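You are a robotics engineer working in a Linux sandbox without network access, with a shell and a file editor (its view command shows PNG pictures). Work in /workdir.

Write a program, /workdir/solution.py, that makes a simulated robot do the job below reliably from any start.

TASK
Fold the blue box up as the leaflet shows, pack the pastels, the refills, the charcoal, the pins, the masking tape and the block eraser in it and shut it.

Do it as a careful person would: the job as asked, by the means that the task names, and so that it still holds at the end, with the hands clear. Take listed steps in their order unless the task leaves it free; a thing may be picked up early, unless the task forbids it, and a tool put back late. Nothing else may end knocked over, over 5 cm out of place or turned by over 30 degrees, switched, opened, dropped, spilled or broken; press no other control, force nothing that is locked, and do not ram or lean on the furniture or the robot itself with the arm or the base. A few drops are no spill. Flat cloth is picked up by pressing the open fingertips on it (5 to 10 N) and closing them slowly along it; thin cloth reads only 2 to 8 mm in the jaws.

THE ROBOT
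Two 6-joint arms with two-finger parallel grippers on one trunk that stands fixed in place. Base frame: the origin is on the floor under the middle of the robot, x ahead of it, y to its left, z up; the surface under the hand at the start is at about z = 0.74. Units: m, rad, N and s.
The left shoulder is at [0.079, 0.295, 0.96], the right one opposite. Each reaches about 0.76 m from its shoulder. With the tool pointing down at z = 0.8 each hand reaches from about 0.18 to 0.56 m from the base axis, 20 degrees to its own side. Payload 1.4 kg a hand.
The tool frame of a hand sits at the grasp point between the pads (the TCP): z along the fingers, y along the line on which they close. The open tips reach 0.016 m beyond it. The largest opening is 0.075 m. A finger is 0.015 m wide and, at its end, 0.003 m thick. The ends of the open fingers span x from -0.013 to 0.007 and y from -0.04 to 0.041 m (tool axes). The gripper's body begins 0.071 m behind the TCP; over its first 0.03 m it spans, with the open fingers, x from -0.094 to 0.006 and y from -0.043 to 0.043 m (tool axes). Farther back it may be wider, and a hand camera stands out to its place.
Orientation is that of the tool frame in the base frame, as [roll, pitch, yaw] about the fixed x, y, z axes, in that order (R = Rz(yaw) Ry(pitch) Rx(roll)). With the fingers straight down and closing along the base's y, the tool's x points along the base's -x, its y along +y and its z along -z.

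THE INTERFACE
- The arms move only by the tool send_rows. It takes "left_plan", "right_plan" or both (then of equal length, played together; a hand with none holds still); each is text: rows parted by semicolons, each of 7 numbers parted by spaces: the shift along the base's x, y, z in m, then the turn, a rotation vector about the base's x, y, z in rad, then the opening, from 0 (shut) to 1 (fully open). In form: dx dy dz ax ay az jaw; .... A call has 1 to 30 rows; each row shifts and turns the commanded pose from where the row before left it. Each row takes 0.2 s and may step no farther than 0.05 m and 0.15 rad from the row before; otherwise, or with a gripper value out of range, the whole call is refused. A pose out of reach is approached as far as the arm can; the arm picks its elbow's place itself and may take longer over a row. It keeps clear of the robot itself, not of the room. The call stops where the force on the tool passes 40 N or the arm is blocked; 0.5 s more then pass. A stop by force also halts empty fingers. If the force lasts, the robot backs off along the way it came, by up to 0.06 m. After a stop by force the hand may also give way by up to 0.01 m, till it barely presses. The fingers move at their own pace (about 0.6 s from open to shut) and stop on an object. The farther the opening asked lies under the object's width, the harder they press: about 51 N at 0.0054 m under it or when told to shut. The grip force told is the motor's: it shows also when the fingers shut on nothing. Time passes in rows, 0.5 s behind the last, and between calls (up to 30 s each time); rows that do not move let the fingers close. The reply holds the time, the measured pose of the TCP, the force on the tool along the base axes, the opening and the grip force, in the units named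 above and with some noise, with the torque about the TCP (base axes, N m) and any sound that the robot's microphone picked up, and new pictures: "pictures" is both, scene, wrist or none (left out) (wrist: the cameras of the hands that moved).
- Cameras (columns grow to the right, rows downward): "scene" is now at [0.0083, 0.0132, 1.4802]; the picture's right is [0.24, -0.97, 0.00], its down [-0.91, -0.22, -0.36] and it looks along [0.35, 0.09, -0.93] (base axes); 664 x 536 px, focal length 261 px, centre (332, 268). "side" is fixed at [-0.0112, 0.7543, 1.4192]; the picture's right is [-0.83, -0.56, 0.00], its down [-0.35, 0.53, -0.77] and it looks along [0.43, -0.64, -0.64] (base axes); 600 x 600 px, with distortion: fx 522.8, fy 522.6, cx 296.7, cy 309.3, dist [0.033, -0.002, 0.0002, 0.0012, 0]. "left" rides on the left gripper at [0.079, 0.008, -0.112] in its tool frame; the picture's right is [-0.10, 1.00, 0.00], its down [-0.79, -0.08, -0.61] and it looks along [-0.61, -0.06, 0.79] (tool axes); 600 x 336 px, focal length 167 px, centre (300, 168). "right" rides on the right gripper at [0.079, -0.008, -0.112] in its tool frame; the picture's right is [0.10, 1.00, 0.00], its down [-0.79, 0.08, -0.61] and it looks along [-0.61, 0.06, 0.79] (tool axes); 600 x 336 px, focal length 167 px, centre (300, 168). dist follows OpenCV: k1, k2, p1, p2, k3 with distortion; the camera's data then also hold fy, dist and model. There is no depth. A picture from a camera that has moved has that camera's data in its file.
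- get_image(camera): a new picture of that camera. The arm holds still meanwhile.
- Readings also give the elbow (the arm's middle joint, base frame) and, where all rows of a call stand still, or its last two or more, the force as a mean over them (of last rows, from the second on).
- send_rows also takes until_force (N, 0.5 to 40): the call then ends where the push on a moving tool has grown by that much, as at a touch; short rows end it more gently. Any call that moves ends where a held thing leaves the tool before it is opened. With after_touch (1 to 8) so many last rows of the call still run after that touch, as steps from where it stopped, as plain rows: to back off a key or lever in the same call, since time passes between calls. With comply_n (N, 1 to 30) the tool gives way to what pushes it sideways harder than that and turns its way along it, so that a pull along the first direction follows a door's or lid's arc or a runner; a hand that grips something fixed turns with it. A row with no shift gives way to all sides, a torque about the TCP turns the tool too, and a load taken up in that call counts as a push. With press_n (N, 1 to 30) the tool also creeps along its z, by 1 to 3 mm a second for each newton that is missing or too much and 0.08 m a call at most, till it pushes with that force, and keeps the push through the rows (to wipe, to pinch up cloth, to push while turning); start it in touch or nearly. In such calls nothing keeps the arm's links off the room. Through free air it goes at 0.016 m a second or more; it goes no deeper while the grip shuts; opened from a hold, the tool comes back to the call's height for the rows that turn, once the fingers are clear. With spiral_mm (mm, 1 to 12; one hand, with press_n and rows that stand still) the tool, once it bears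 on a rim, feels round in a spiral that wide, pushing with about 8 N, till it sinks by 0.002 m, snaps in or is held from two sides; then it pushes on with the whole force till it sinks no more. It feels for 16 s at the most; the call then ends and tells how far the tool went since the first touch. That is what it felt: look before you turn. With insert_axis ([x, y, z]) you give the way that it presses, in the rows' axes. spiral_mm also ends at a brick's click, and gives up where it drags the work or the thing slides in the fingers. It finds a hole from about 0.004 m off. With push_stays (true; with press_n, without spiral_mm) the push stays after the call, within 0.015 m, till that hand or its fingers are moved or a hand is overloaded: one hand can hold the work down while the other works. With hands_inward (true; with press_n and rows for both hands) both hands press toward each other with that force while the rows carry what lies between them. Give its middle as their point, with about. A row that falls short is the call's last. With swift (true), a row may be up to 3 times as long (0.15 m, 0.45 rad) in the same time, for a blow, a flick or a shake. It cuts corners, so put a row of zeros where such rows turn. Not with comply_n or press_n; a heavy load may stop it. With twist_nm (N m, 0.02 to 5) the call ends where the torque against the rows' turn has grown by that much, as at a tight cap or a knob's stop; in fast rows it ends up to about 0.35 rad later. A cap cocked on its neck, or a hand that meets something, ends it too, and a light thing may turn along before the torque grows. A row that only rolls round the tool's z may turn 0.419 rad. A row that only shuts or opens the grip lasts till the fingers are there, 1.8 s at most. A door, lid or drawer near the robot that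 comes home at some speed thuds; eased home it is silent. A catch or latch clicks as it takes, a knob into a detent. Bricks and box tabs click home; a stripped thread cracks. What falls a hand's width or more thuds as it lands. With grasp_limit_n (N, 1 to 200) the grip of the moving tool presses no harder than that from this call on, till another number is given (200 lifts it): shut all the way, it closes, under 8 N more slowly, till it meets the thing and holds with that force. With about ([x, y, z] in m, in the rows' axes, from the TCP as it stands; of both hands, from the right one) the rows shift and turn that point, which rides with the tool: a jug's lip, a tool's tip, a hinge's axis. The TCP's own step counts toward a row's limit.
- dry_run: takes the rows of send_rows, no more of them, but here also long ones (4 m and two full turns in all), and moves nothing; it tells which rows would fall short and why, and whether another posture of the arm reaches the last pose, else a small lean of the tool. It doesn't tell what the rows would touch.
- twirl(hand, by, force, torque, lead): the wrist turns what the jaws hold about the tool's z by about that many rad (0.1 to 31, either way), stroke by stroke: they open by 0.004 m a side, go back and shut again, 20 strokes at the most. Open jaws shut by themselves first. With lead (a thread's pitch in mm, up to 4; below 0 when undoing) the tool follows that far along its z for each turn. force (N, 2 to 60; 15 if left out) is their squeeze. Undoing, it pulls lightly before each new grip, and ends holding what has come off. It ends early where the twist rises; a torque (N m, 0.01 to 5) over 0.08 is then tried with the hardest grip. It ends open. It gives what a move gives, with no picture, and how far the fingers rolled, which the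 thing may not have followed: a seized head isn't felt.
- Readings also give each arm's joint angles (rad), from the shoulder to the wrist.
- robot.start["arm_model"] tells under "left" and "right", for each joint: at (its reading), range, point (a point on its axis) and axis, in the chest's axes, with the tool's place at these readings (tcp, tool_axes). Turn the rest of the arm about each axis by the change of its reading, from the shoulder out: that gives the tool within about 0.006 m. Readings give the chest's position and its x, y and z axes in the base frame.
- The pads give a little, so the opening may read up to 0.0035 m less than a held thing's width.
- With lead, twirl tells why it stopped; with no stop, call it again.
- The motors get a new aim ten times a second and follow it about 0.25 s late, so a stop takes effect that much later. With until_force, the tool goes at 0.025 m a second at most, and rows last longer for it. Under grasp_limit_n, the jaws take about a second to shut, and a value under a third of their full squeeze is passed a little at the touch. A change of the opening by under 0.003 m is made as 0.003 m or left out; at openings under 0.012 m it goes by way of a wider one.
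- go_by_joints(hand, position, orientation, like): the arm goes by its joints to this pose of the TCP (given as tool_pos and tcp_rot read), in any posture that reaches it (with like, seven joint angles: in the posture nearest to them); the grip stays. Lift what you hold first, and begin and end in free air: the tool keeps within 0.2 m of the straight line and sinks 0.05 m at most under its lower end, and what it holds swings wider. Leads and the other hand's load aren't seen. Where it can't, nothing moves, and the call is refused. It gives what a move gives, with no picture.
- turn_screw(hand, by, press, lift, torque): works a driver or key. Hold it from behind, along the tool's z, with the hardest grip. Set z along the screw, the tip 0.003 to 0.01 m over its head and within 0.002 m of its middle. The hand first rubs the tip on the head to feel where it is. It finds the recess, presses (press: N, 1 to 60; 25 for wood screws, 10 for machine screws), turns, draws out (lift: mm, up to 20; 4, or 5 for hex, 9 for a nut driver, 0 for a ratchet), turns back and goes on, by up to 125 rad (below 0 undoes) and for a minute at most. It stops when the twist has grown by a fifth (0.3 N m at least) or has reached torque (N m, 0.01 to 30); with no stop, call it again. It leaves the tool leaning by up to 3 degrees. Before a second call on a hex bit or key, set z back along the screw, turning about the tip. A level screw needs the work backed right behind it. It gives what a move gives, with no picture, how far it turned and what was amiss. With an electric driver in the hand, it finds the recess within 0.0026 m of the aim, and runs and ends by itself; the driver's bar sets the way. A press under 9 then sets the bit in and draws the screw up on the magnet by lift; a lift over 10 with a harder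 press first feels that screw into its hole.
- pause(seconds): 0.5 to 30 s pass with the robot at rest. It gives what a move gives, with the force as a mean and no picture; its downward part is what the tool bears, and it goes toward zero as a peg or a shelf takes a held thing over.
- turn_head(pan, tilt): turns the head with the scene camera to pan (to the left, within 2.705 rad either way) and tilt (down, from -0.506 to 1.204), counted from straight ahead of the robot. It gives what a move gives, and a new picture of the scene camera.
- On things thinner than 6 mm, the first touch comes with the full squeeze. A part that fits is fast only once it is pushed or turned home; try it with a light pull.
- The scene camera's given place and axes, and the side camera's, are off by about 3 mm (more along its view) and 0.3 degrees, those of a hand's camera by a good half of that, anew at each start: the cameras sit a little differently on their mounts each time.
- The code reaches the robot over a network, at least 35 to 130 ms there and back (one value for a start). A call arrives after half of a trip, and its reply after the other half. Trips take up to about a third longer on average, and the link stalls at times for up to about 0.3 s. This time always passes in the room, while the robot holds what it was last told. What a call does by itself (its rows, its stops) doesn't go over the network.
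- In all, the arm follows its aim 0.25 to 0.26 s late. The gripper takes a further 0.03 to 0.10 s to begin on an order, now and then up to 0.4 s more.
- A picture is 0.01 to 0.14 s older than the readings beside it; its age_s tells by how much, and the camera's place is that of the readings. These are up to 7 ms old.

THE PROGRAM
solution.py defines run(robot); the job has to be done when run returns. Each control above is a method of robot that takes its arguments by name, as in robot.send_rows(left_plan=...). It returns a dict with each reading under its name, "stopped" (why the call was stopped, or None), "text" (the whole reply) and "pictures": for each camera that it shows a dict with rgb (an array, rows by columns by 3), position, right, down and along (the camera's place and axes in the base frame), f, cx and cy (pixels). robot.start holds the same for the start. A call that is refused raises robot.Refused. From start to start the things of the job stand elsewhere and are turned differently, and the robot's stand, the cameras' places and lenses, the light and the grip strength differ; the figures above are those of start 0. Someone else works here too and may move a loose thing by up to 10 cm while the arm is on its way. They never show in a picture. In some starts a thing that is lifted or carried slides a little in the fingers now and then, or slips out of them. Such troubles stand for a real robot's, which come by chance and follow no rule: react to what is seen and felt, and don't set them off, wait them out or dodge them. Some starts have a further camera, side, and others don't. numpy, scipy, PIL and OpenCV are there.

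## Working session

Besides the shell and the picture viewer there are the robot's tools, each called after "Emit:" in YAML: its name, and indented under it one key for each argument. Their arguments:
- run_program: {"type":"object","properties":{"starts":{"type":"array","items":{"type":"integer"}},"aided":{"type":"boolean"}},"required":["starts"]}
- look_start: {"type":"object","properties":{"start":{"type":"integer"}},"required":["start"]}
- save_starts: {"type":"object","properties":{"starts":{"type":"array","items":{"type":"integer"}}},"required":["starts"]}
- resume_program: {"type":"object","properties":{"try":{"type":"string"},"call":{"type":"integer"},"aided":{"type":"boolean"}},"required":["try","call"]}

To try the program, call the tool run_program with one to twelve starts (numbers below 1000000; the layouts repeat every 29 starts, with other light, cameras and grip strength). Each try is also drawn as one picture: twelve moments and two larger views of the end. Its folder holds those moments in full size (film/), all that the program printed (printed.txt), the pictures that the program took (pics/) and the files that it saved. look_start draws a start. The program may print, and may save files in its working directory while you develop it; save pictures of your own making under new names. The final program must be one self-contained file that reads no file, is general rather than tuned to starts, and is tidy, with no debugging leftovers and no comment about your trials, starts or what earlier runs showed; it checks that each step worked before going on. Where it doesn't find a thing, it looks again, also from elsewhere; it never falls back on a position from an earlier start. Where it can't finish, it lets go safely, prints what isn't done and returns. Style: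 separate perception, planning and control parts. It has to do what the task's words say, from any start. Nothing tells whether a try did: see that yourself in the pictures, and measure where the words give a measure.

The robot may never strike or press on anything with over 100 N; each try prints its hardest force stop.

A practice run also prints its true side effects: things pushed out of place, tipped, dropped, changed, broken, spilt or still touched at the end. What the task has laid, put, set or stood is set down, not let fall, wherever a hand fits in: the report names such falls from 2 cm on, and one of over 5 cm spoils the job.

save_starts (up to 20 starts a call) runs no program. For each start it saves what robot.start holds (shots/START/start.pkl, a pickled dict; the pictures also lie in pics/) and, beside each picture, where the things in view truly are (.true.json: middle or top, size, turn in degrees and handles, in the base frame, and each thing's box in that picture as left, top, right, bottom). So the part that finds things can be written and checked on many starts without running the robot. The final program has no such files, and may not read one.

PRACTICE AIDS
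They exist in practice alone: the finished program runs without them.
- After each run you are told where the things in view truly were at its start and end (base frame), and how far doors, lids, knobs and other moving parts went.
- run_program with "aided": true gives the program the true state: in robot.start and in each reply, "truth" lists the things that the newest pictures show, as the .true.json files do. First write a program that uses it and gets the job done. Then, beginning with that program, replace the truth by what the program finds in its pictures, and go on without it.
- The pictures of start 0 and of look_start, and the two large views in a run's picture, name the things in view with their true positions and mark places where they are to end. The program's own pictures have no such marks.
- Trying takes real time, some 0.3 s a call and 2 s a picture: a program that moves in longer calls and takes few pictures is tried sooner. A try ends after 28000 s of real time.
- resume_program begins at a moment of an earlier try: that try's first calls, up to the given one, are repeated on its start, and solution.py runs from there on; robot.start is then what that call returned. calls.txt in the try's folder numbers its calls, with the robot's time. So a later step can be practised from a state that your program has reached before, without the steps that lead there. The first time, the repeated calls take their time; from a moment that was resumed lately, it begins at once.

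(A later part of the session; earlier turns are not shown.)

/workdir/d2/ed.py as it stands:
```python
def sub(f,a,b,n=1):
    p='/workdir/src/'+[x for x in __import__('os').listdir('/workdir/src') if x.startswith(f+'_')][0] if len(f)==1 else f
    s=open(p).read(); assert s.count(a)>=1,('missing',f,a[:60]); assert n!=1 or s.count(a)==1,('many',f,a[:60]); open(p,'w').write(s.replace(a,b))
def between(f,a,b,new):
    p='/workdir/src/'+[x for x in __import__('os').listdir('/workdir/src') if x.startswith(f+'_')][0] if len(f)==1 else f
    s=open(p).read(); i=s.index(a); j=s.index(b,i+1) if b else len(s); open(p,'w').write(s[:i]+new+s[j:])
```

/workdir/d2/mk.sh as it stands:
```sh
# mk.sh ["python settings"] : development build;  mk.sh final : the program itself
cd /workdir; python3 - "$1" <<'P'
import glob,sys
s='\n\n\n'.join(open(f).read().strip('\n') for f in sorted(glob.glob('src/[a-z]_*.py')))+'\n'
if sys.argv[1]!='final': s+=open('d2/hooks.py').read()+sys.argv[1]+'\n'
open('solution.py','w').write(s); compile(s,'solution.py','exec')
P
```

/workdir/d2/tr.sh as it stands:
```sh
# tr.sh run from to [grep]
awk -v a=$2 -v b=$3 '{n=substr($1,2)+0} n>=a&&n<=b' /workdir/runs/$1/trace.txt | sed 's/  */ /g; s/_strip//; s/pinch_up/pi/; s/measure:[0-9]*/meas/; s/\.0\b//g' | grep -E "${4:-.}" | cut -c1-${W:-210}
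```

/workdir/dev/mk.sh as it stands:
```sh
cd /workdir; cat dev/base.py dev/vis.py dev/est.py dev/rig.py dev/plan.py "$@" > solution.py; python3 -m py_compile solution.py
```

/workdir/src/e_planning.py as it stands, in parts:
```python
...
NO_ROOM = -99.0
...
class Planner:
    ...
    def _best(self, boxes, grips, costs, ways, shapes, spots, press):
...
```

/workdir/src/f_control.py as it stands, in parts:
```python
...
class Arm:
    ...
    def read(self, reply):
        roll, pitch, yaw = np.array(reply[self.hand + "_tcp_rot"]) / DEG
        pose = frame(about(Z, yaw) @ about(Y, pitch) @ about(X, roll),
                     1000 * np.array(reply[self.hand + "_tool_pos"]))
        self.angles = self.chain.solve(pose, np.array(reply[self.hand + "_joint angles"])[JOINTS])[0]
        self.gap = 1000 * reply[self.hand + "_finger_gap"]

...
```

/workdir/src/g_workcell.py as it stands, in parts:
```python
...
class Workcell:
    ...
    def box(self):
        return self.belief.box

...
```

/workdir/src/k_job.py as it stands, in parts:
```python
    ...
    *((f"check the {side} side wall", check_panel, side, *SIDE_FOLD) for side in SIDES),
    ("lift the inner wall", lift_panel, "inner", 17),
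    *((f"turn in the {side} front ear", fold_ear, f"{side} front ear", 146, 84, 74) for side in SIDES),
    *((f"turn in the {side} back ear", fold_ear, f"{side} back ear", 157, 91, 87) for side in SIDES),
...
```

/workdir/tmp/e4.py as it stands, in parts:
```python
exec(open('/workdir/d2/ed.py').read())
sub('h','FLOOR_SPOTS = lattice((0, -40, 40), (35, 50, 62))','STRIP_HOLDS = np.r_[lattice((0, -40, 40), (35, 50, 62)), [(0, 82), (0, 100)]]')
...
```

```bash
cd /workdir; cat src/g_workcell.py
```

```text
class Lost(Trouble):
    """The box is not where it was last seen."""


class Unfinished(Exception):
    """The job cannot go on."""


class Workcell:
    """Ties looking, planning and moving together.  Its waypoints are in the box frame."""

    def __init__(self, robot):
        self.rig = Rig(robot)
        self.belief = self.rig.belief
        self.ground = None
        self.hand_cameras = {}      # in the tool frame, each with its pixels that the fingers leave free
        self.holds = {}             # the waypoint with which a hand holds the box
        self.loose = {}             # where the items outside the box were last seen, in the base frame
        self.packed = {}            # and those inside, in the box frame
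        self.first_sight = {}       # of each item: the picture, and its spot there

    @property
    def box(self):
        return self.belief.box

    @property
    def planner(self):
        return Planner(self.belief, self.ground)

    def tool(self, hand):
        return invert(self.box.pose) @ self.rig.tool(hand)

    @property
    def spots(self):
        return {**{item: invert(self.box.pose) @ spot for item, spot in self.loose.items()}, **self.packed}

    # ---- moving

    def go(self, hand, *waypoints, **options):
        """A hand that holds the box meanwhile leans against what the other one pushes."""
        paths = {hand: [waypoint.on(self.box) for waypoint in waypoints]}
        for holder, hold in self.holds.items():
            paths.setdefault(holder, [
                hold._replace(pose=self.rig.aim(holder), force=hold.force - waypoint.force * [0.8, 0.8, 0])
                for waypoint in paths[hand]])
        self.rig.move(paths, **options)

    def go_both(self, pairs, **options):
        self.rig.move({hand: [waypoint.on(self.box) for waypoint in path]
                       for hand, path in zip(HANDS, zip(*pairs))}, **options)

    def place(self, hand, *waypoints, **options):
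        """Go through free air and come to rest right on the last waypoint."""
        self.go(hand, *waypoints, dwell=1, **options)
        self.rig.settle(hand)

    def touch(self, hand, waypoint):
        """Feel for the surface under a waypoint, which tells how high the fingertips truly are."""
        arm, height = self.rig.arms[hand], TABLE + apply(waypoint.pose, waypoint.at)[2]
        for _ in range(3):
            self.go(hand, waypoint.shifted(z=-5), step=5, dwell=1)
            short = apply(self.rig.tool(hand), waypoint.at)[2] - (height - 5)
            self.belief.absorb_touch(hand, arm.angles, waypoint.at, height - 0.25 * max(short, 0))
            arm.goal = None
            if short > 2:
                break

    def shut(self, hand, waypoint, force):
        """The gap at which the fingers come to rest."""
        arm = self.rig.arms[hand]
        self.go(hand, waypoint, sudden=True, dwell=4, grasp_limit_n=force)
        before = np.inf
        while 12 < arm.gap < before - 0.7:
            before = arm.gap
            self.go(hand, waypoint, dwell=1)
        return arm.gap

    def sink(self, hand, waypoint):
        """Press down toward a waypoint, never aiming far below where the tool has got to."""
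        for _ in range(6):
            above = self.tool(hand)[2, 3] - waypoint.pose[2, 3]
            self.go(hand, waypoint._replace(pose=waypoint.shifted(z=max(above - 3, 0)).pose), dwell=1)
            if above < 3:
                break

    def release(self, hand, waypoint, *onward):
        least = min(self.rig.arms[hand].gap + 7, OPEN)
        self.go(hand, *(w.opened(max(w.gap, least)) for w in (waypoint,) * 3 + onward),
                sudden=True, grasp_limit_n=200)

    def travel(self, goals, **options):
        """To these waypoints, given in the base frame, by the joints."""
        self.rig.swing({hand: self.planner.route(hand, self.rig.postures(),
                                                 self.rig.readings_for(hand, goal.pose), goal.gap)
                        for hand, goal in goals.items()}, goals, **options)

    def park(self, *hands):
        for hand in hands:
            if length(difference(self.rig.tool(hand), PARKED[hand].pose)[:3]) > 40:
                self.travel({hand: PARKED[hand]})

    def approach(self, hand, waypoint, **options):
        """Bring a hand near its work and see from there how the box lies."""
        if OTHER[hand] not in self.holds:
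            self.park(OTHER[hand])
        self.travel({hand: waypoint.on(self.box)}, **options)
        self.look(hand)

    def hold(self, hand, waypoint):
        self.go(hand, waypoint, step=4)
        self.holds[hand] = waypoint.on(self.box)

    def hold_down(self, hand, waypoint):
        self.approach(hand, waypoint.shifted(z=HOVER))
        self.place(hand, waypoint.shifted(z=22), waypoint.shifted(z=7), step=25)
        self.touch(hand, waypoint)
        self.hold(hand, waypoint)

    def unhold(self):
        for hand in list(self.holds):
            self.park(OTHER[hand])
            del self.holds[hand]
            here = self.rig.here(hand)
            here = here.opened(here.gap or 35)
            self.rig.move({hand: [here] * 3 + [here.shifted(z=8), here.shifted(z=HOVER - 7)]},
                          sudden=True, grasp_limit_n=200)

    def let_go(self):
        """Loosen the fingers and draw the hands out, wherever they are; apart, if they block each other."""
        holders, self.holds = self.holds, {}
        for aside in (0, 20, 35, 50):
            for hand in sorted(HANDS, key=lambda hand: hand in holders):
                here = self.rig.here(hand).opened(min(self.rig.arms[hand].gap + 18, OPEN))
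                if here.pose[2, 3] < TABLE + 220:
                    out = here.shifted(*(aside * SIDE[hand] * Y - (40 - aside / 2) * here.pose[:3, 2]))
                    with suppress(Trouble):
                        self.rig.move({hand: [here] * 3 + [out, out.shifted(z=40 + aside / 2)]},
                                      step=20, sudden=True, grasp_limit_n=200)
                        self.park(hand)

    # ---- looking

    def view(self, name):
        picture = self.rig.call("get_image", camera=name)["pictures"][name]
        return View(name, picture, self.belief, self.rig.postures())

    def observe(self, views, **options):
        fit = observe_box(self.belief, views, **options)
        for arm in self.rig.arms.values():
            arm.goal = None
        return fit

    def look(self, hand, spread=3, **options):
        views = [self.view(hand)]
        self.belief.loosen(spread)
        if self.observe(views, **options).refuted:
            self.belief.loosen(12)
            if self.observe(views, reaches=(28, 16, 8, 3)).refuted:
                raise Lost("the box is not where it was")
        return views[0]

    def head_views(self):
        self.park(*HANDS)
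        for pan in (0, 0.4, -0.4):
            self.rig.call("turn_head", pan=pan, tilt=1.1)
            yield self.view("scene")

    def hand_views(self, *places):
        for place in places:
            for hand, waypoint in self.planner.overlooks(*place):
                self.park(OTHER[hand])
                self.travel({hand: waypoint})
                yield self.view(hand)

    def find_box(self, ranges=None, swing=30):
        """Search the whole table with the head camera.  Creases with a range may be at any angle in it."""
        ranges = ranges or {}
        grid = itertools.product(*(np.linspace(low, high, 4 if len(ranges) < 3 else 2)
                                   for low, high, _ in ranges.values()))
        shapes = [self.box] + [self.box.folded(dict(zip(ranges, angles))) for angles in grid if angles]
        for view in self.head_views():
            box = locate_box(view, shapes, self.box.yaw + np.arange(-swing, swing + 1, 3))
            if box:
                self.belief.expect_place((box.x, box.y, box.yaw), 8)
                self.belief.expect_angles({name: box.angles[name] for name in ranges}, 8)
                self.observe([view], ranges=ranges)
                return view
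        raise Unfinished("the box is nowhere to be seen")

    def measure(self, ranges):
        """Find the angles of some creases, and the place of the box, with the hands off it."""
        for search in (False, True):
            if search:
                self.find_box(ranges)
            views, support = [], 0
            for _, hand, waypoint in self.planner.lookouts(ranges, self.hand_cameras):
                self.park(OTHER[hand])
                self.travel({hand: waypoint})
                views.append(self.view(hand))
                self.belief.loosen(5)
                fit = self.observe(views, ranges=ranges)
                support = fit.support() * all(self.box.angles[name] < high + 9 for name, (_, high, _) in ranges.items())
                if support > 0.78 and all(fit.support(name) > 0.55 for name in ranges):
                    return
            if support > 0.6:
                return

    def note(self, item, spot):
        self.loose.pop(item, None)
        self.packed.pop(item, None)
        if spot is not None and is_inside(invert(self.box.pose) @ spot):
            self.packed[item] = invert(self.box.pose) @ spot
        elif spot is not None:
            self.loose[item] = spot

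    def is_credible(self, view, item, spot):
        """A look-alike that lay there all along is not the item."""
        earlier, first = self.first_sight.get(item, (view, spot))
        return length(spot[:2, 3] - first[:2, 3]) < 20 or has_changed(view, earlier, spot)

    def find_items(self, wanted):
        """Search the table and the box, from the head and then from the hands, till the wanted item shows."""
        places = (self.box.x, self.box.y), (400, 300), (400, -300)
        for view in itertools.chain(self.head_views(), self.hand_views(*places)):
            for item in ITEMS:
                if item == wanted or item not in self.spots and view.name == "scene":
                    spot = locate_item(view, item, self.ground, credible=partial(self.is_credible, view, item))
                    self.note(item, spot)
                    if spot is not None:
                        self.first_sight.setdefault(item, (view, spot))
            if wanted in self.spots:
                return True
        return False

    def look_inside(self):
        """Note which items have moved in the box, and tell which don't show there."""
        items, known = ITEMS, dict(self.packed)
        for view in self.hand_views((self.box.x, self.box.y)):
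            self.belief.loosen(3)
            self.observe([view])
            items = [item for item in items if not self.see_item(view, item, known.get(item, item.home))]
            if not items:
                break
        for item, spot in known.items():        # this was seen from closer by
            if item in self.packed and max(offset(item, spot, self.packed[item])) < 9:
                self.packed[item] = spot
        return items

    def see_item(self, view, item, expected):
        """Whether an item shows where it is expected, or else in the box; its spot is noted."""
        near, to_box = self.box.pose @ expected, invert(self.box.pose)
        spot = locate_item(view, item, self.ground, near,
                           lambda spot: length(spot[:2, 3] - near[:2, 3]) < 25 or is_inside(to_box @ spot))
        if spot is not None:
            self.note(item, spot)
        return spot is not None

    def get_ready(self):
        """Find the blank and the free table, and learn how the hands lie off their readings."""
        self.rig.swing({hand: [self.rig.readings_for(hand, PARKED[hand].pose)] for hand in HANDS}, PARKED)
        self.belief.expect_place((450, -50, 0), 100)
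        self.ground = survey_ground(self.find_box(swing=75), self.box)
        for number, (u, v, height, tilt, turn) in enumerate(
                [(-20, 132, 120, 15, 0), (-60, 108, 80, 30, 40), (10, 144, 70, 20, -35)]):
            goals = {}
            for hand in HANDS:
                point = apply(self.box.pose, [u, 40 + v * SIDE[hand], height])
                aimed = hand_at(point, self.belief.chains[hand].bearing(point), tilt).pose
                spun = twisted(np.r_[ZERO, aimed[:3, 2] * turn * SIDE[hand] * DEG], point) @ aimed
                goals[hand] = Waypoint(spun, OPEN)
            self.rig.swing({hand: [self.rig.readings_for(hand, goals[hand].pose)] for hand in HANDS}, goals)
            views = [self.view(hand) for hand in HANDS]
            for view in views:
                angles = self.rig.arms[view.name].angles
                observe_fingers(self.belief, view, angles)
                mount = invert(self.belief.chains[view.name].forward(angles)[0]) @ view.told.pose
                self.hand_cameras.setdefault(view.name, (replace(view.told, pose=mount), view.free))
            self.observe(views, reaches=(8, 4) if number else (25, 15, 8, 4))
```

```bash
cd /workdir; sed -n 560,912p src/e_planning.py
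```

```text
class Stow(Way):
    """Sets a grasped item down in its slot; one that hangs askew pivots flat between the pads."""
    grasp: Grasp
    turn: float
    tilt: float

    def pose(self, height=0, spare=7):
        lying = replace(self.grasp, spot=self.grasp.item.home, turn=self.turn, tilt=self.tilt, roll=0)
        return lying.pose(spare).shifted(z=height)

    def keys(self):
        return [self.pose(HOVER), self.pose()]


def lid_ways(kind, angles, tilts):
    return [kind("left", abs(tilt - tilts[0]) / 2, angles["back"], angles["lid"], angles["flap"], tilt)
            for tilt in tilts]


def pinches(name, angles):
    """A rolled hand comes low, so it had better lean away from the panels that stand."""
    stride, found = PANELS[name].width / 4 if name in SIDES else 15, slabs([angles])
    ways = [Pinch(hand, 2 * abs(k) + 44 - roll, name, max(angles[name], 0), k * stride, sense, roll)
            for hand in HANDS for k in (0, -1, 1) for sense in (1, -1) for roll in (44, 37)]
    gaps = [off_card(apply(way.rolling(way.INSET, way.span)[-1].pose, PALM), found) for way in ways]
    return [replace(way, cost=way.cost + max(24 - gap, 0)) for way, gap in zip(ways, gaps)]


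def sweeps(name, angle, peak):
    stride = PANELS[name].width / 4 if name in SIDES else 15
    return [Sweep(hand, abs(k) + tilt / 10, name, angle, k * stride, sense, tilt, peak)
            for hand in HANDS for k in (0, -1, 1) for sense in (1, -1) for tilt in (0, 12, 25)]


def ear_turns(name, angles, peak):
    angle, wall = angles[name], angles[PANELS[name].parent]
    return [EarTurn(hand, lead / 8, name, angle, wall, max(angle, 0) + lead, peak)
            for hand in HANDS for lead in range(0, 49, 8)]


def cracks(angles):
    return [Crack(hand, tilt / 2, angles, tilt) for hand in HANDS for tilt in (0, 10)]


def tucks():
    return [Tuck(hand, abs(tilt - 10) / 4, tilt) for hand in HANDS for tilt in (10, 0, 20)]


def presses(v):
    return [Press(hand, tilt / 2, v, tilt) for hand in HANDS for tilt in (0, 10)]


def grips_to_slide(box):
    names = [side for side in SIDES if box.angles[side] > 72] + ["front"] * is_upright(box.angles)
    if not names:
        return [Drag("left", abs(offset + 30) / 20, offset, -box.yaw / 2) for offset in (-60, -30, 0, 30)]
    return [WallGrip(hand, abs(offset) / 20 + tilt / 10 + 3 * (name in SIDES), name, offset, sense, tilt)
            for name in names for hand in HANDS for offset in (0, -35, 35) for sense in (1, -1)
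            for tilt in (0, 15)]


def is_upright(angles):
    """Left to itself, the front wall stands only with its inner wall down."""
    return bool(angles["front"] > 83)


def is_inside(spot):
    return bool((abs(spot[:2, 3]) < (95, 70)).all())


def offset(item, spot, other):
    """By how much an item has shifted and turned between two spots."""
    turn = 0 if item.round else abs(wrap(heading(spot[:2, 0]) - heading(other[:2, 0]), 180))
    return length(spot[:2, 3] - other[:2, 3]), turn


def is_clear(item, spot):
    """Whether an item in the box leaves room for the lid's wings and flap."""
    extent = np.full(2, item.size[0] / 2) if item.round else abs(spot[:2, :2]) @ item.size[:2] / 2
    return bool((abs(spot[:2, 3] - (0, 1.5)) + extent < (86.5, 61.5)).all())


def is_stowed(item, spot, packed):
    """Whether it leaves room as well for the items that are not packed yet."""
    points = lattice(*(np.linspace(-size / 2, size / 2, 21) for size in item.size[:2]), [0])
    points = apply(spot, points[item.outside(*points.T[:2]) < 0.1])[:, :2]
    return is_clear(item, spot) and all(
        abs(spot[1, 3] - item.slot[1]) < 7 and other.outside(*(points - other.slot).T).min() > 0
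        for other in ITEMS if other not in packed)


# ---- room ----------------------------------------------------------------------------

AMPLE = 20          # clearance beyond which more is no better
NO_ROOM = -99.0


def slabs(shapes):
    """The panels that stand off the table in any of these shapes: (frames, centres, half sizes)."""
    found = []
    for angles in shapes:
        for name, fold in panel_frames(angles).items():
            if fold[2, 2] < 0.98 or fold[2, 3] > 6 or name == "flap":
                corners = np.array(PANELS[name].outline)
                found.append((invert(fold), np.r_[corners.min(0) + corners.max(0), CARD] / 2,
                              np.r_[np.ptp(corners, axis=0), CARD] / 2))
    return found


def off_card(points, found, radii=0):
    return np.min([(length(np.maximum(abs(apply(fold, points) - centre) - half, 0)) - radii).min(-1)
                   for fold, centre, half in found], axis=0)


def off_things(waypoint, found):
    """How near the hand comes to any of these slabs."""
    fingers = [finger_points(waypoint.gap, side, range(0, 73, 4)) for side in (1, -1)]
    return off_card(apply(waypoint.pose, np.vstack([HAND_BODY] + fingers)), found)


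def off_trunk(balls):
    """From the platform that carries the arms."""
    return (length(np.maximum(balls[..., [0, 2]] - (170, 868), 0)) - RADII).min(-1)


def apart(balls, others):
    squares = ((balls ** 2).sum(-1)[..., None] + (others ** 2).sum(-1)[..., None, :]
               - 2 * balls @ others.swapaxes(-1, -2))
    return (np.sqrt(abs(squares)) - RADII - RADII[:, None]).min((-1, -2))


def poses_of(waypoints):
    return np.array([w.pose for w in waypoints]), np.array([w.gap for w in waypoints], float)


@dataclass
class Plan:
    score: float = NO_ROOM
    room: float = NO_ROOM
    box: Box = None             # where the box has to lie
    way: Way = None
    hold: Waypoint = None       # of the other hand, which presses the box on the table
    grip: Way = None            # by which the box is slid there


class Planner:
    """Chooses where the box lies, which hand does what, and how the arms get there."""
    STATION = np.array([375, -75, 0])

    def __init__(self, belief, ground):
        self.chains = {hand: belief.true_chain(hand) for hand in HANDS}
        self.as_read, self.box, self.ground = belief.chains, belief.box, ground

    def _reach(self, hand, poses, gaps):
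        """The room that an arm has at each of these poses, and its balls as the robot's own guard sees them."""
        angles, miss = self.chains[hand].solve(poses)
        balls = arm_balls(self.as_read[hand], angles, gaps)
        room = np.minimum(150 * self.chains[hand].slack(angles), off_trunk(balls) + 4)
        return np.where(miss < 0.5, room, NO_ROOM), balls

    def arrange(self, ways, shapes=(), spots=(), press=0, moves=0):
        """The best of these ways, with a hold on one of the spots if there are any.

        The more often the box has been moved for it, the less room will do.
        """
        best = self._best([self.box], [None], [0], ways, shapes, spots, press)
        if best.room >= (12, 7, 3, NO_ROOM)[moves]:
            return best
        moved = self._best(*self._places(), ways, shapes, spots, press)
        return max(best, moved, key=lambda plan: plan.score)

    def _best(self, boxes, grips, costs, ways, shapes, spots, press):
        best = Plan()
        if not boxes:
            return best
        places = np.array([box.pose for box in boxes])
        rooms, balls = zip(*(self._room_of(way, places) for way in ways))
        rooms = np.minimum(rooms, AMPLE)
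        charges = np.add.outer([way.cost for way in ways], costs)
        holds = self._holds(spots, press, shapes) if len(spots) else None
        reached = {}
        for flat in np.argsort(charges - rooms, axis=None)[:400]:
            w, p = np.unravel_index(flat, rooms.shape)
            room, hold, charge = rooms[w, p], None, charges[w, p]
            if room - charge <= best.score:
                break
            if holds:
                key = (OTHER[ways[w].hand], p)
                if key not in reached:
                    reached[key] = self._reach_holds(key[0], places[p], holds, shapes)
                own, own_balls, index = reached[key]
                if not len(index):
                    continue
                own = np.minimum(own, apart(own_balls[:, None], balls[w][p]).min(1) - 12).clip(None, room)
                choice = np.argmax(own - holds[1][index])
                room, hold, charge = own[choice], holds[0][index[choice]], charge + holds[1][index[choice]]
            if room - charge > best.score:
                best = Plan(room - charge, room, boxes[p], ways[w], hold, grips[p])
        return best

    def _room_of(self, way, places):
        poses, gaps = poses_of(way.keys())
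        room, balls = self._reach(way.hand, places[:, None] @ poses, gaps)
        if way.partner_keys():
            others, other_gaps = poses_of(way.partner_keys())
            other, other_balls = self._reach(OTHER[way.hand], places[:, None] @ others, other_gaps)
            room = np.min([room, other, apart(balls, other_balls) - 6], axis=0)
        room = room.min(1)
        points = np.vstack([apply(pose, finger_points(gap, side, (0, 20)))
                            for pose, gap in zip(poses, gaps) for side in (1, -1)])
        for low, spare in ((points[points[:, 2] < 8], 8), (points[points[:, 2] < 26], 24)):
            room = np.minimum(room, self.ground.room(apply(places, low)).min(1, initial=AMPLE) + spare)
        footing, brinks = (apply(places, points)[..., 0] - self.ground.edge
                           for points in (way.footing(), way.brinks()))
        return np.c_[room, 1.5 * np.c_[footing, abs(brinks)] - 6].min(1), balls

    @staticmethod
    def _holds(spots, press, shapes):
        """Waypoints that press on the spots, what each costs, and its room among the panels."""
        choices = lattice(range(len(spots)), range(-140, 141, 20), (0, 12, 22, 32, 42))
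        holds = [hand_at(np.r_[spots[int(k)], CARD], yaw, tilt, 0, 15, -press * Z, TIP_CORNER)
                 for k, yaw, tilt in choices]
        room = 2 * off_card(apply(poses_of(holds)[0], hand_points(15)), slabs(shapes)) + 4
        keep = room > 8
        return list(itertools.compress(holds, keep)), (choices @ [0.4, 0, 0.05])[keep], room[keep]

    def _reach_holds(self, hand, place, holds, shapes):
        poses = poses_of(holds[0])[0]
        room, balls = self._reach(hand, place @ poses, 15)
        index = np.flatnonzero((room > 4) & (apply(place @ poses, TIP)[:, 0] > self.ground.edge + 15))
        if not len(index):
            return room[index], balls[index], index
        above = self._reach(hand, frame(origin=HOVER * Z) @ place @ poses[index], 15)[0]
        links = off_card(apply(invert(place), balls[index, 8:]), slabs(shapes), RADII[8:])
        rooms = [room[index], holds[2][index], above + 6, 2 * links + 4, off_trunk(balls[index]) - 5]
        return np.min(rooms, axis=0), balls[index], index

    def _places(self):
        """Where the box can be slid to: the boxes, the grips for it, and what each costs."""
        here = np.array([self.box.x, self.box.y, self.box.yaw])
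        places = lattice(range(335, 476, 10), range(-195, 76, 15), range(-40, 41, 8))
        places = places[places[:, 0] > self.ground.edge + 65]
        outline = mark_places(self.box.placed(0, 0, 0), np.arange(0, len(MARK_PANEL), 3))[0] - TABLE * Z
        outline = outline[outline[:, 2] < 24]
        least = min(10, self.ground.room(apply(self.box.pose, outline)).min())
        tight = np.zeros(len(places))
        for share in (1, 0.5, 0.25, 0.75, 0.12):
            poses = np.array([self.box.placed(*(here + share * (place - here))).pose for place in places])
            points = apply(poses.reshape(-1, 4, 4), outline)
            tight = np.maximum(tight, (10 if share == 1 else least) - self.ground.room(points).min(1))
            keep = (tight < 10) & (points[..., 0].max(1) < self.ground.limit + 5)
            places, tight = places[keep], tight[keep]
        boxes = [self.box.placed(*place) for place in places]
        poses = np.array([box.pose for box in [self.box] + boxes])
        grips = [grip for grip in grips_to_slide(self.box) if self._room_of(grip, poses[:1])[0][0] > 4]
        if not grips or not boxes:
            return [], [], []
        rooms = np.array([self._room_of(grip, poses)[0] for grip in grips])
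        rooms = np.minimum(rooms[:, 1:], rooms[:, :1]).clip(None, AMPLE)
        choice = (rooms - [[grip.cost] for grip in grips]).argmax(0)
        costs = 3 + 1.2 * tight + length((places - self.STATION) * [1, 1, 3]) / 25
        good = np.flatnonzero(rooms[choice, np.arange(len(boxes))] > 4)
        return [boxes[k] for k in good], [grips[choice[k]] for k in good], costs[good]

    def stows(self, item, spots):
        """The ways to put an item in its slot, each with its best grasp.  Spots: of all, in the box frame."""
        found = slabs([self.box.angles]) + [
            (invert(spot), other.size[2] / 2 * Z, np.array(other.size) / 2)
            for other, spot in spots.items() if other != item]
        turns = range(0, 360, 30 if item.round else 90 if item.size[0] < OPEN - 18 else 180)
        ways = []
        for hand in HANDS:
            grasps = self._grasps(hand, item, spots[item], turns, found)
            for turn, tilt in lattice(turns, (0, 10, 20, 30)):
                fitting = [(grasp.cost + (grasp.tilt - tilt) ** 2 / 80, k) for k, grasp in enumerate(grasps)
                           if (item.round or (grasp.turn - turn) % 180 == 0) and abs(grasp.tilt - tilt) <= 30]
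                if fitting:
                    cost, best = min(fitting)
                    way = Stow(hand, cost, grasps[best], turn, tilt)
                    ways.append(replace(way, cost=cost + 3 * max(5 - off_things(way.pose(), found), 0)))
        return sorted(ways, key=lambda way: way.cost)[:30]

    def _grasps(self, hand, item, spot, turns, found):
        rolls = [0] if item.round else [0, *lattice((1, -1), (4, 8, 12, 15, 18, 21)).prod(1)]
        grasps = [Grasp(hand, abs(tilt) / 8 + abs(roll) / 2 + (22 - spare) / 3, item, spot, turn, tilt, roll, spare)
                  for turn, tilt, roll, spare in lattice(turns, (-20, -10, 0, 10, 20, 28, 35), rolls, (22, 10))]
        poses, gaps = poses_of([key for grasp in grasps for key in grasp.keys()])
        rooms = self._reach(hand, self.box.pose @ poses, gaps)[0].reshape(-1, 2).min(1)
        usable = []
        for grasp, room in zip(itertools.compress(grasps, rooms > 3), rooms[rooms > 3]):
            free = off_things(grasp.pose(grasp.spare), found)
            if free > 1.5:
                usable.append(replace(grasp, cost=grasp.cost + max(12 - room, 0) / 2 + 2 * max(7 - free, 0)))
        return usable

    def route(self, hand, postures, goal, gap):
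        """Joint angles by way of which an arm gets to a goal through free air."""
        chain, start = self.chains[hand], postures[hand][0]
        other = arm_balls(self.as_read[OTHER[hand]], *postures[OTHER[hand]])
        found, body = slabs([self.box.angles]), hand_points(max(gap, postures[hand][1]))
        to_box, parked = invert(self.box.pose), chain.solve(PARKED[hand].pose)[0]

        def room(angles):
            points, balls = apply(to_box @ chain.forward(angles)[0], body), arm_balls(self.as_read[hand], angles, gap)
            return np.min([off_card(points, found), off_card(apply(to_box, balls[:, 8:]), found, RADII[8:]),
                           points[..., 2].min(-1) - 25, off_trunk(balls), apart(balls, other) - 8,
                           200 * chain.slack(angles) + 5])

        def raised(angles, by):
            return chain.solve(frame(origin=by * Z) @ chain.forward(angles)[0], angles)[0]

        def worth(nodes):
            path = np.vstack([np.linspace(a, b, 14) for a, b in zip([start] + nodes, nodes)])
            return min(room(path) + 2, room(np.array([start, goal])), AMPLE) - len(nodes)

        lifts = [([], [])] + [([raised(start, by)], [raised(goal, by)]) for by in (50, 110)]
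        return max((up + via + down + [goal] for via in ([], [parked]) for up, down in lifts), key=worth)

    def overlooks(self, x, y):
        """For each hand that can: (hand, waypoint) from which a place on the table shows."""
        found, results, target = slabs([self.box.angles]), [], np.array([x, y, TABLE + HOVER + 25])
        for hand, chain in self.chains.items():
            points = [hand_at(target, chain.bearing(target), tilt, gap=OPEN) for tilt in (0, 15, 30)]
            poses = poses_of(points)[0]
            usable = ((self._reach(hand, poses, OPEN)[0] > 10)
                      & (off_card(apply(invert(self.box.pose) @ poses, hand_points(OPEN)), found) > 15))
            results += [(hand, waypoint) for waypoint in itertools.compress(points, usable)][:1]
        return results

    def lookouts(self, names, cameras):
        """For each hand that can: (worth, hand, waypoint) from which the creases' angles show best."""
        columns = [3 + CREASES.index(name) for name in names]
        carried = np.flatnonzero(CARRIED[MARK_PANEL][:, np.array(columns) - 3].any(1))
        target = mark_places(self.box, carried)[0].mean(0)
        found, to_box, results = slabs([self.box.angles]), invert(self.box.pose), []
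        for hand, (camera, free) in cameras.items():
            chain = self.chains[hand]
            choices = lattice((-50, -25, 0, 25, 50), (0, 20, 40), (45, 85))
            points = [hand_at(target, chain.bearing(target) + turn, tilt, gap=OPEN, at=(12, 0, TIP[2] + off))
                      for turn, tilt, off in choices]
            points = [w.shifted(z=max(0, TABLE + HOVER - apply(w.pose, TIP)[2])) for w in points]
            poses = poses_of(points)[0]
            usable = ((self._reach(hand, poses, OPEN)[0] > 12)
                      & (off_card(apply(to_box @ poses, hand_points(OPEN)), found) > 20))
            ranked = []
            for waypoint in itertools.compress(points, usable):
                seeing = replace(camera, pose=waypoint.pose @ camera.pose)
                marks = visible_marks(seeing, free, self.box)
                slopes = mark_slopes(seeing, self.box, marks.index, marks.normal)[2][:, columns]
                ranked.append((np.log((slopes ** 2).sum(0) + 0.01).mean(), hand, waypoint))
            results += [max(ranked, key=lambda entry: entry[0])] if ranked else []
        return sorted(results, key=lambda entry: -entry[0])
```

```bash
cd /workdir; cat > tmp/e5.py <<'E'
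exec(open('/workdir/d2/ed.py').read())
sub('k','''    ("lift the inner wall", lift_panel, "inner", 17),
''','')
sub('e','''        best = self._best([self.box], [None], [0], ways, shapes, spots, press)
        if best.room >= (12, 7, 3, NO_ROOM)[moves]:
''','''        overhang = max(self.ground.edge + 48 - self.box.x, 0)
        best = self._best([self.box], [None], [overhang], ways, shapes, spots, press)
        if best.room - overhang >= (12, 7, 3, -np.inf)[moves]:
''')
E
python3 tmp/e5.py; cat d2/hooks.py; cat d2/t2.sh; bash d2/mk.sh "AID=False"; python3 -c "import solution" && echo ok
```

```text
# ---- development hooks
import pickle as _pk, time as _tm, traceback as _tb
_TN={'near':'left side','far':'right side','front':'front wall','top':'wall top','inner':'inner wall','back':'back wall','lid':'lid','flap':'lid flap'}
for _n,_m in(('near','left'),('far','right')): _TN.update({_n+' front ear':_m+' front ear',_n+' back ear':_m+' back ear',_n+' wing':_m+' lid wing'})
_S=dict(n=0,t=0,truth={},log=[],seen={},line=[],cell=None)
def _ab(n): return ''.join(w[0] for w in n.split()) if ' ' in n else n[:3]
def _say(*a):
    with open('trace.txt','a') as f: print('#%d'%_S['n'],*a,file=f)
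_call=Rig.call
def call(s,control,**a):
    r=_call(s,control,**a); _S['n']+=1; _S['t']=r.get('time_s',_S['t']); _S['F']={h:r[h+'_ft_force'] for h in HANDS} if 'left_ft_force' in r else _S.get('F')
    if 'left_grip_force' in r: _S['G']={h:r[h+'_grip_force'] for h in HANDS}
    if r.get('truth'): _S['truth']={t['name']:t for t in r['truth']}
    if control=='send_rows' and _S.get('F') and max(np.linalg.norm(f) for f in _S['F'].values())>33: _say('FORCE',_where(),_S['F'])
    if r.get('heard'): _say('HEARD',r['heard'])
    if r.get('stopped'): _say('STOP',_where(),r['stopped'][:100])
    if any('out of reach' in k for k in r): _say('SHORT',_where(),[(k,r[k]) for k in r if 'out of reach' in k],len(str(a.get('left_plan') or a.get('right_plan')).split(';')),'rows; apart %.0f'%apart(*(arm_balls(s.belief.chains[h],*s.postures()[h]) for h in HANDS)),[s.arms[h].angles.round(3).tolist() for h in HANDS])
    return r
Rig.call=call
def _where():
    fr=[f for f in _tb.extract_stack() if f.name in _SK]; return '%s:%d'%(fr[-1].name,fr[-1].lineno) if fr else ''
_SK='drag slide pinch_up sweep_over turn_ear crack_strip tuck_strip press_home hold_front_wall lift_lid push_lid_up close_lid prepare measure get_ready let_go unhold fetch stow pack find_items come_over set_down look_inside hand_views head_views'.split()
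def _tru(n): return _S['truth'].get('blue box '+_TN[n],{}).get('now')
def _cmp(cell,names):
    b=cell.box; t=_S['truth'].get('blue box'); o='box %.0f,%.0f,%.0f'%(b.x,b.y,b.yaw)
    if t: o+=' (err %.1f,%.1f,%.1f%s)'%(b.x-t['centre'][0]*1e3,b.y-t['centre'][1]*1e3,wrap(b.yaw-t['yaw'],180),' tilt %d'%t['tilt'] if t.get('tilt') else '')
    for n in CREASES:
        x=_tru(n)
        if n in names or x is not None and abs(x-b.angles[n])>5: o+=' %s%s=%.0f'%('' if n in names else '!',_ab(n),b.angles[n])+('' if x is None else '/%.0f'%x)
    return o
_view=Workcell.view
def view(s,name):
    pic=s.rig.call('get_image',camera=name)['pictures'][name]; v=View(name,pic,s.belief,s.rig.postures()); v.rec=dict(name=name,pic=pic,post=s.rig.postures(),n=_S['n'],truth=_S['truth'],tag=_where(),mean=s.belief.mean.copy()); _S['log'].append(v.rec); return v
Workcell.view=view
_obs=Workcell.observe
def observe(s,views,**o):
    pre=(s.belief.mean.copy(),s.belief.cover.astype(np.float64)); fit=_obs(s,views,**o); R=o.get('ranges') or {}
    views[-1].rec.update(pre=pre,opts=o,count=len(views),fit=fit.values,post_mean=s.belief.mean.copy())
    _say('  see',_where(),'+'.join(v.name[0] for v in views),'%d/%d'%(fit.found.sum(),len(fit.found)),_cmp(s,R),' '.join('s%.2f'%fit.support(n) for n in R)); return fit
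Workcell.observe=observe
_arr=Planner.arrange
def arrange(s,ways,*a,**k):
    p=_arr(s,ways,*a,**k); w=p.way
    _say(type(ways[0]).__name__,getattr(ways[0],'name',''),'room %.0f'%p.room,w and ' '.join('%s=%s'%(k,v if k=='hand' else round(float(v))) for k,v in vars(w).items() if k in('hand','offset','sense','tilt','first','roll','peak','turn','cost')),w and hasattr(w,'grasp') and 'grasp %.0f t%.0f r%.0f s%.0f'%(w.grasp.turn,w.grasp.tilt,w.grasp.roll,w.grasp.spare) or '','' if not p.hold else 'hold %.0f,%.0f'%tuple(apply(p.hold.pose,TIP_CORNER)[:2]),'' if not p.grip else '-> %.0f,%.0f,%.0f by %s'%(p.box.x,p.box.y,p.box.yaw,type(p.grip).__name__)); return p
Planner.arrange=arrange
def _dump(o):
    if type(o).__name__ in('Workcell','Rig','Arm','Chain','Belief','Ground','Camera','Box'): return('@',type(o).__name__,_dump({k:({} if k=='first_sight' else v) for k,v in o.__dict__.items() if k!='robot'}))
    if type(o).__name__=='Waypoint': return('@w',tuple(o))
    if isinstance(o,dict): return{('@i'+k.name if isinstance(k,Item) else k):_dump(v) for k,v in o.items()}
    if type(o) in(list,tuple): return type(o)(_dump(v) for v in o)
    return o
def _load(o):
    if isinstance(o,tuple) and o and isinstance(o[0],str) and o[0]=='@w': return Waypoint(*o[1])
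    if isinstance(o,tuple) and o and isinstance(o[0],str) and o[0]=='@': x=object.__new__(globals()[o[1]]); x.__dict__.update(_load(o[2])); return x
    if isinstance(o,dict): return{({'@i'+i.name:i for i in ITEMS}.get(k,k)):_load(v) for k,v in o.items()}
    if type(o) in(list,tuple): return type(o)(_load(v) for v in o)
    return o
_STATES={}
def _mark(cell): _STATES[_S['n']]=_pk.dumps((_S['step'],_dump(cell)))
_att=attempt
def attempt(cell,ranges,skill,*a):
    _mark(cell); n0=_S['n']
    def wrapped(cell,*a):
        try: skill(cell,*a)
        except Trouble as e: _say('TROUBLE',type(e).__name__,str(e)[:80]); _S['line'].append('[%s %s]'%(type(e).__name__,str(e)[:60])); raise
    r=_att(cell,ranges,wrapped,*a)
    _say('=> @%d'%n0,skill.__name__,a,_cmp(cell,ranges))
    _S['line'].append(skill.__name__[:2]+':'+','.join('%.0f'%cell.box.angles[n]+('' if _tru(n) is None or abs(_tru(n)-cell.box.angles[n])<3 else '/%.0f'%_tru(n)) for n in ranges))
    if AID: cell.belief.expect_angles({n:_tru(n) for n in CREASES if _tru(n) is not None and abs(_tru(n)-cell.box.angles[n])>4},1.5)
    return r
_go=Rig.move
def move(s,paths,**o):
    n=len(list(paths.values())[0])
    if FINE and n>FINE and _where().split(':')[0] in WATCH:
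        for k in range(0,n,FINE): move(s,{h:p[k:k+FINE] for h,p in paths.items()},**{**o,'dwell':o.get('dwell',0)*(k+FINE>=n)})
        return
    try: _go(s,paths,**o)
    finally:
        w=_where(); cell=_S['cell']; F=_S['F']
        if w.split(':')[0] in WATCH:
            for cam in CAMS:
                cam={'w':list(paths)[0],'o':OTHER[list(paths)[0]]}.get(cam,cam); _S['log'].append(dict(name=cam,pic=s.call('get_image',camera=cam)['pictures'][cam],n=_S['n'],truth=_S['truth'],tag=w,watch=1))
            t=_S['truth']; b=t.get('blue box'); to=invert(cell.box.pose); out=''
            for h in paths:
                a=s.arms[h]; out+=' |%s '%h[0]+' '.join('%.0f,%.0f,%.1f'%tuple(apply(to@s.tool(h),[-1.5,k*a.gap/2,16.5])) for k in((1,-1) if a.gap>2 else (0,)))+' g%.1f G%.0f'%(a.gap,_S['G'][h])+' F%.0f,%.0f,%.0f'%tuple(F[h])
            if b: out+=' |box %.0f,%.0f,%.0f y%.0f t%.0f'%(*np.array(b['centre'])*1e3,b['yaw'],b.get('tilt',0))
            ch={n:_tru(n) for n in CREASES if _tru(n) is not None and abs(_tru(n)-_S['seen'].get(n,0))>0.9}; _S['seen'].update(ch)
            for i in ITEMS:
                x=t.get(i.name); x=x and '%.0f,%.0f,%.0f y%.0f t%.0f'%(*np.array(x['centre'])*1e3,x['yaw'],x.get('tilt',0))
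                if x and x!=_S['seen'].setdefault(i.name,x): _S['seen'][i.name]=x; out+=' %s %s'%(i.name[:3],x)
            _say('    ',w,out,' '.join('%s=%.0f'%(_ab(n),x) for n,x in ch.items()))
Rig.move=move
_ls=Arm.learn_sag
def learn_sag(s,t):
    _S.setdefault('sag',[]).append((s.hand,_S['n'],_where(),s.angles.copy(),s.commanded.copy(),s.expected.copy(),s.aimed.copy(),s.sag.copy(),s.wanted.copy(),s.wrench.copy())); _ls(s,t)
Arm.learn_sag=learn_sag
_lag=Sweep.lag
def lag(s,t,a):
    r=_lag(s,t,a)
    if r>4 or a==s.peak and _S.get('lagn')!=_S['n']: _say('  lag',s.name,'%.0f: %.1f'%(a,r)); _S['lagn']=_S['n']
    return r
Sweep.lag=lag
FINE=0; AID=False; WATCH=(); CAMS=('w',); RESUME=None; UNTIL=99; SKIP=()
def run(robot):
    t0=_tm.process_time(); first=0
    try:
        if RESUME:
            first,d=_pk.loads(_pk.load(open('/workdir/runs/%s/states.pkl'%RESUME[0],'rb'))[RESUME[1]]); cell=_S['cell']=_load(d); cell.rig.robot=robot; _S['n']=RESUME[1]
            for h in HANDS:
                a=cell.rig.arms[h]; a.chain=cell.belief.chains[h]
                if a.commanded.shape==(6,): a.commanded=a.chain.forward(a.commanded)[0]
            cell.rig.belief=cell.belief; cell.__dict__.setdefault('loose',{}); cell.__dict__.setdefault('packed',{}); cell.__dict__.setdefault('first_sight',{})
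            if len(RESUME)>2: first=RESUME[2]
        else: cell=_S['cell']=Workcell(robot); cell.get_ready()
        for k,st in enumerate(STEPS):
            if k<first or k>UNTIL or k in SKIP: continue
            _S['step']=k; _say('STEP',k,st[0]); _S['line'].append('| %d@%d'%(k,_S['n'])); _mark(cell)
            if not carry_out(cell,*st[1:]): _S['line'].append('FAILED'); break
        else: _S['step']=min(UNTIL,k)+1; _mark(cell); _S['line'].append('| END@%d'%_S['n'])
        cell.park(*HANDS)
    except (Trouble,Unfinished) as e: _S['line'].append('STOPPED %r'%e); cell.let_go()
    except Exception: print(_tb.format_exc()[-900:])
    finally:
        print(' '.join(_S['line']),'t=%.0f cpu=%.0f'%(_S['t'],_tm.process_time()-t0)); _pk.dump(_STATES,open('states.pkl','wb')); _pk.dump(_S['log'],open('log.pkl','wb')); _pk.dump(_S.get('sag'),open('sag.pkl','wb'))
_abt=Belief.absorb_touch
def absorb_touch(s,hand,angles,at,height):
    a=apply(s.tool_pose(hand,angles),at)[2]-height; _abt(s,hand,angles,at,height); _say('  touch',_where(),hand[0],'%.1f -> %.1f'%(a,apply(s.tool_pose(hand,angles),at)[2]-height),'mount',s.mean[s.PARTS[hand]][-6:-3].round(1),'F %.0f'%_S['F'][hand][2])
Belief.absorb_touch=absorb_touch

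AID_ITEMS=False
def _spot(name):
    t=_S['truth'].get(name)
    return None if not t else frame(about(Z,t['yaw']),np.array(t['centre'])*1e3-t['size'][2]*500*Z)
_li=locate_item
def locate_item(view,item,*a,**k):
    got=_li(view,item,*a,**k); true=_spot(item.name); cell=_S['cell']; t=_S['truth'].get(item.name) or {}
    view.rec.setdefault('items',[]).append((item.name,[x for x in a if isinstance(x,np.ndarray)],got)); view.rec['box']=cell.belief.mean[Belief.BOX].copy()
    if view.name!='scene' or item not in cell.loose or got is None or length(got[:2,3]-cell.loose[item][:2,3])>8:
        r=invert(cell.box.pose)@got if got is not None else None
        _say('  item',view.name[0],item.name,'none' if got is None else '%.0f,%.0f,%.0f y%.0f'%(*got[:3,3],heading(got[:2,0]))+(' in %.0f,%.0f y%.0f'%(*r[:2,3],wrap(heading(r[:2,0]),180)) if is_inside(r) else ''),'' if true is None else 'true %.0f,%.0f,%.0f y%.0f t%.0f'%(*true[:3,3],t['yaw'],t.get('tilt',0)))
    return true if AID_ITEMS else got
_stow=stow
def stow(cell,item,sure):
    _mark(cell); n0=_S['n']
    try: _stow(cell,item,sure)
    except Trouble as e: _say('TROUBLE',type(e).__name__,str(e)[:80]); _S['line'].append('[%s %s]'%(type(e).__name__,str(e)[:60])); raise
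    s=cell.packed.get(item); o='out' if s is None else '%+.0f%+.0f y%.0f'%(*(s[:2,3]-item.slot),offset(item,s,item.home)[1])
    _say('=> @%d'%n0,'stow',item.name,o); _S['line'].append(item.name[:3]+':'+o)
_sink=Workcell.sink
def sink(s,hand,w):
    _sink(s,hand,w); _say('  sink',_where(),'tip %.0f,%.0f,%.1f'%tuple(apply(s.tool(hand),TIP)),'F %.0f G %.0f g %.1f'%(_S['F'][hand][2],_S['G'][hand],s.rig.arms[hand].gap),'top=%s inn=%s lid=%s'%(_tru('top'),_tru('inner'),_tru('lid')))
Workcell.sink=sink
# t2.sh run from to [grep]: trace without the holder
r=$(ls runs | grep "^$1" | head -1); W=200 bash d2/tr.sh $r $2 $3 "${4:-.}" | sed 's/|box.*t0//; s/|l [-0-9,. ]*g[0-9.]* G[-0-9]* F[-0-9,]*//'
ok
```

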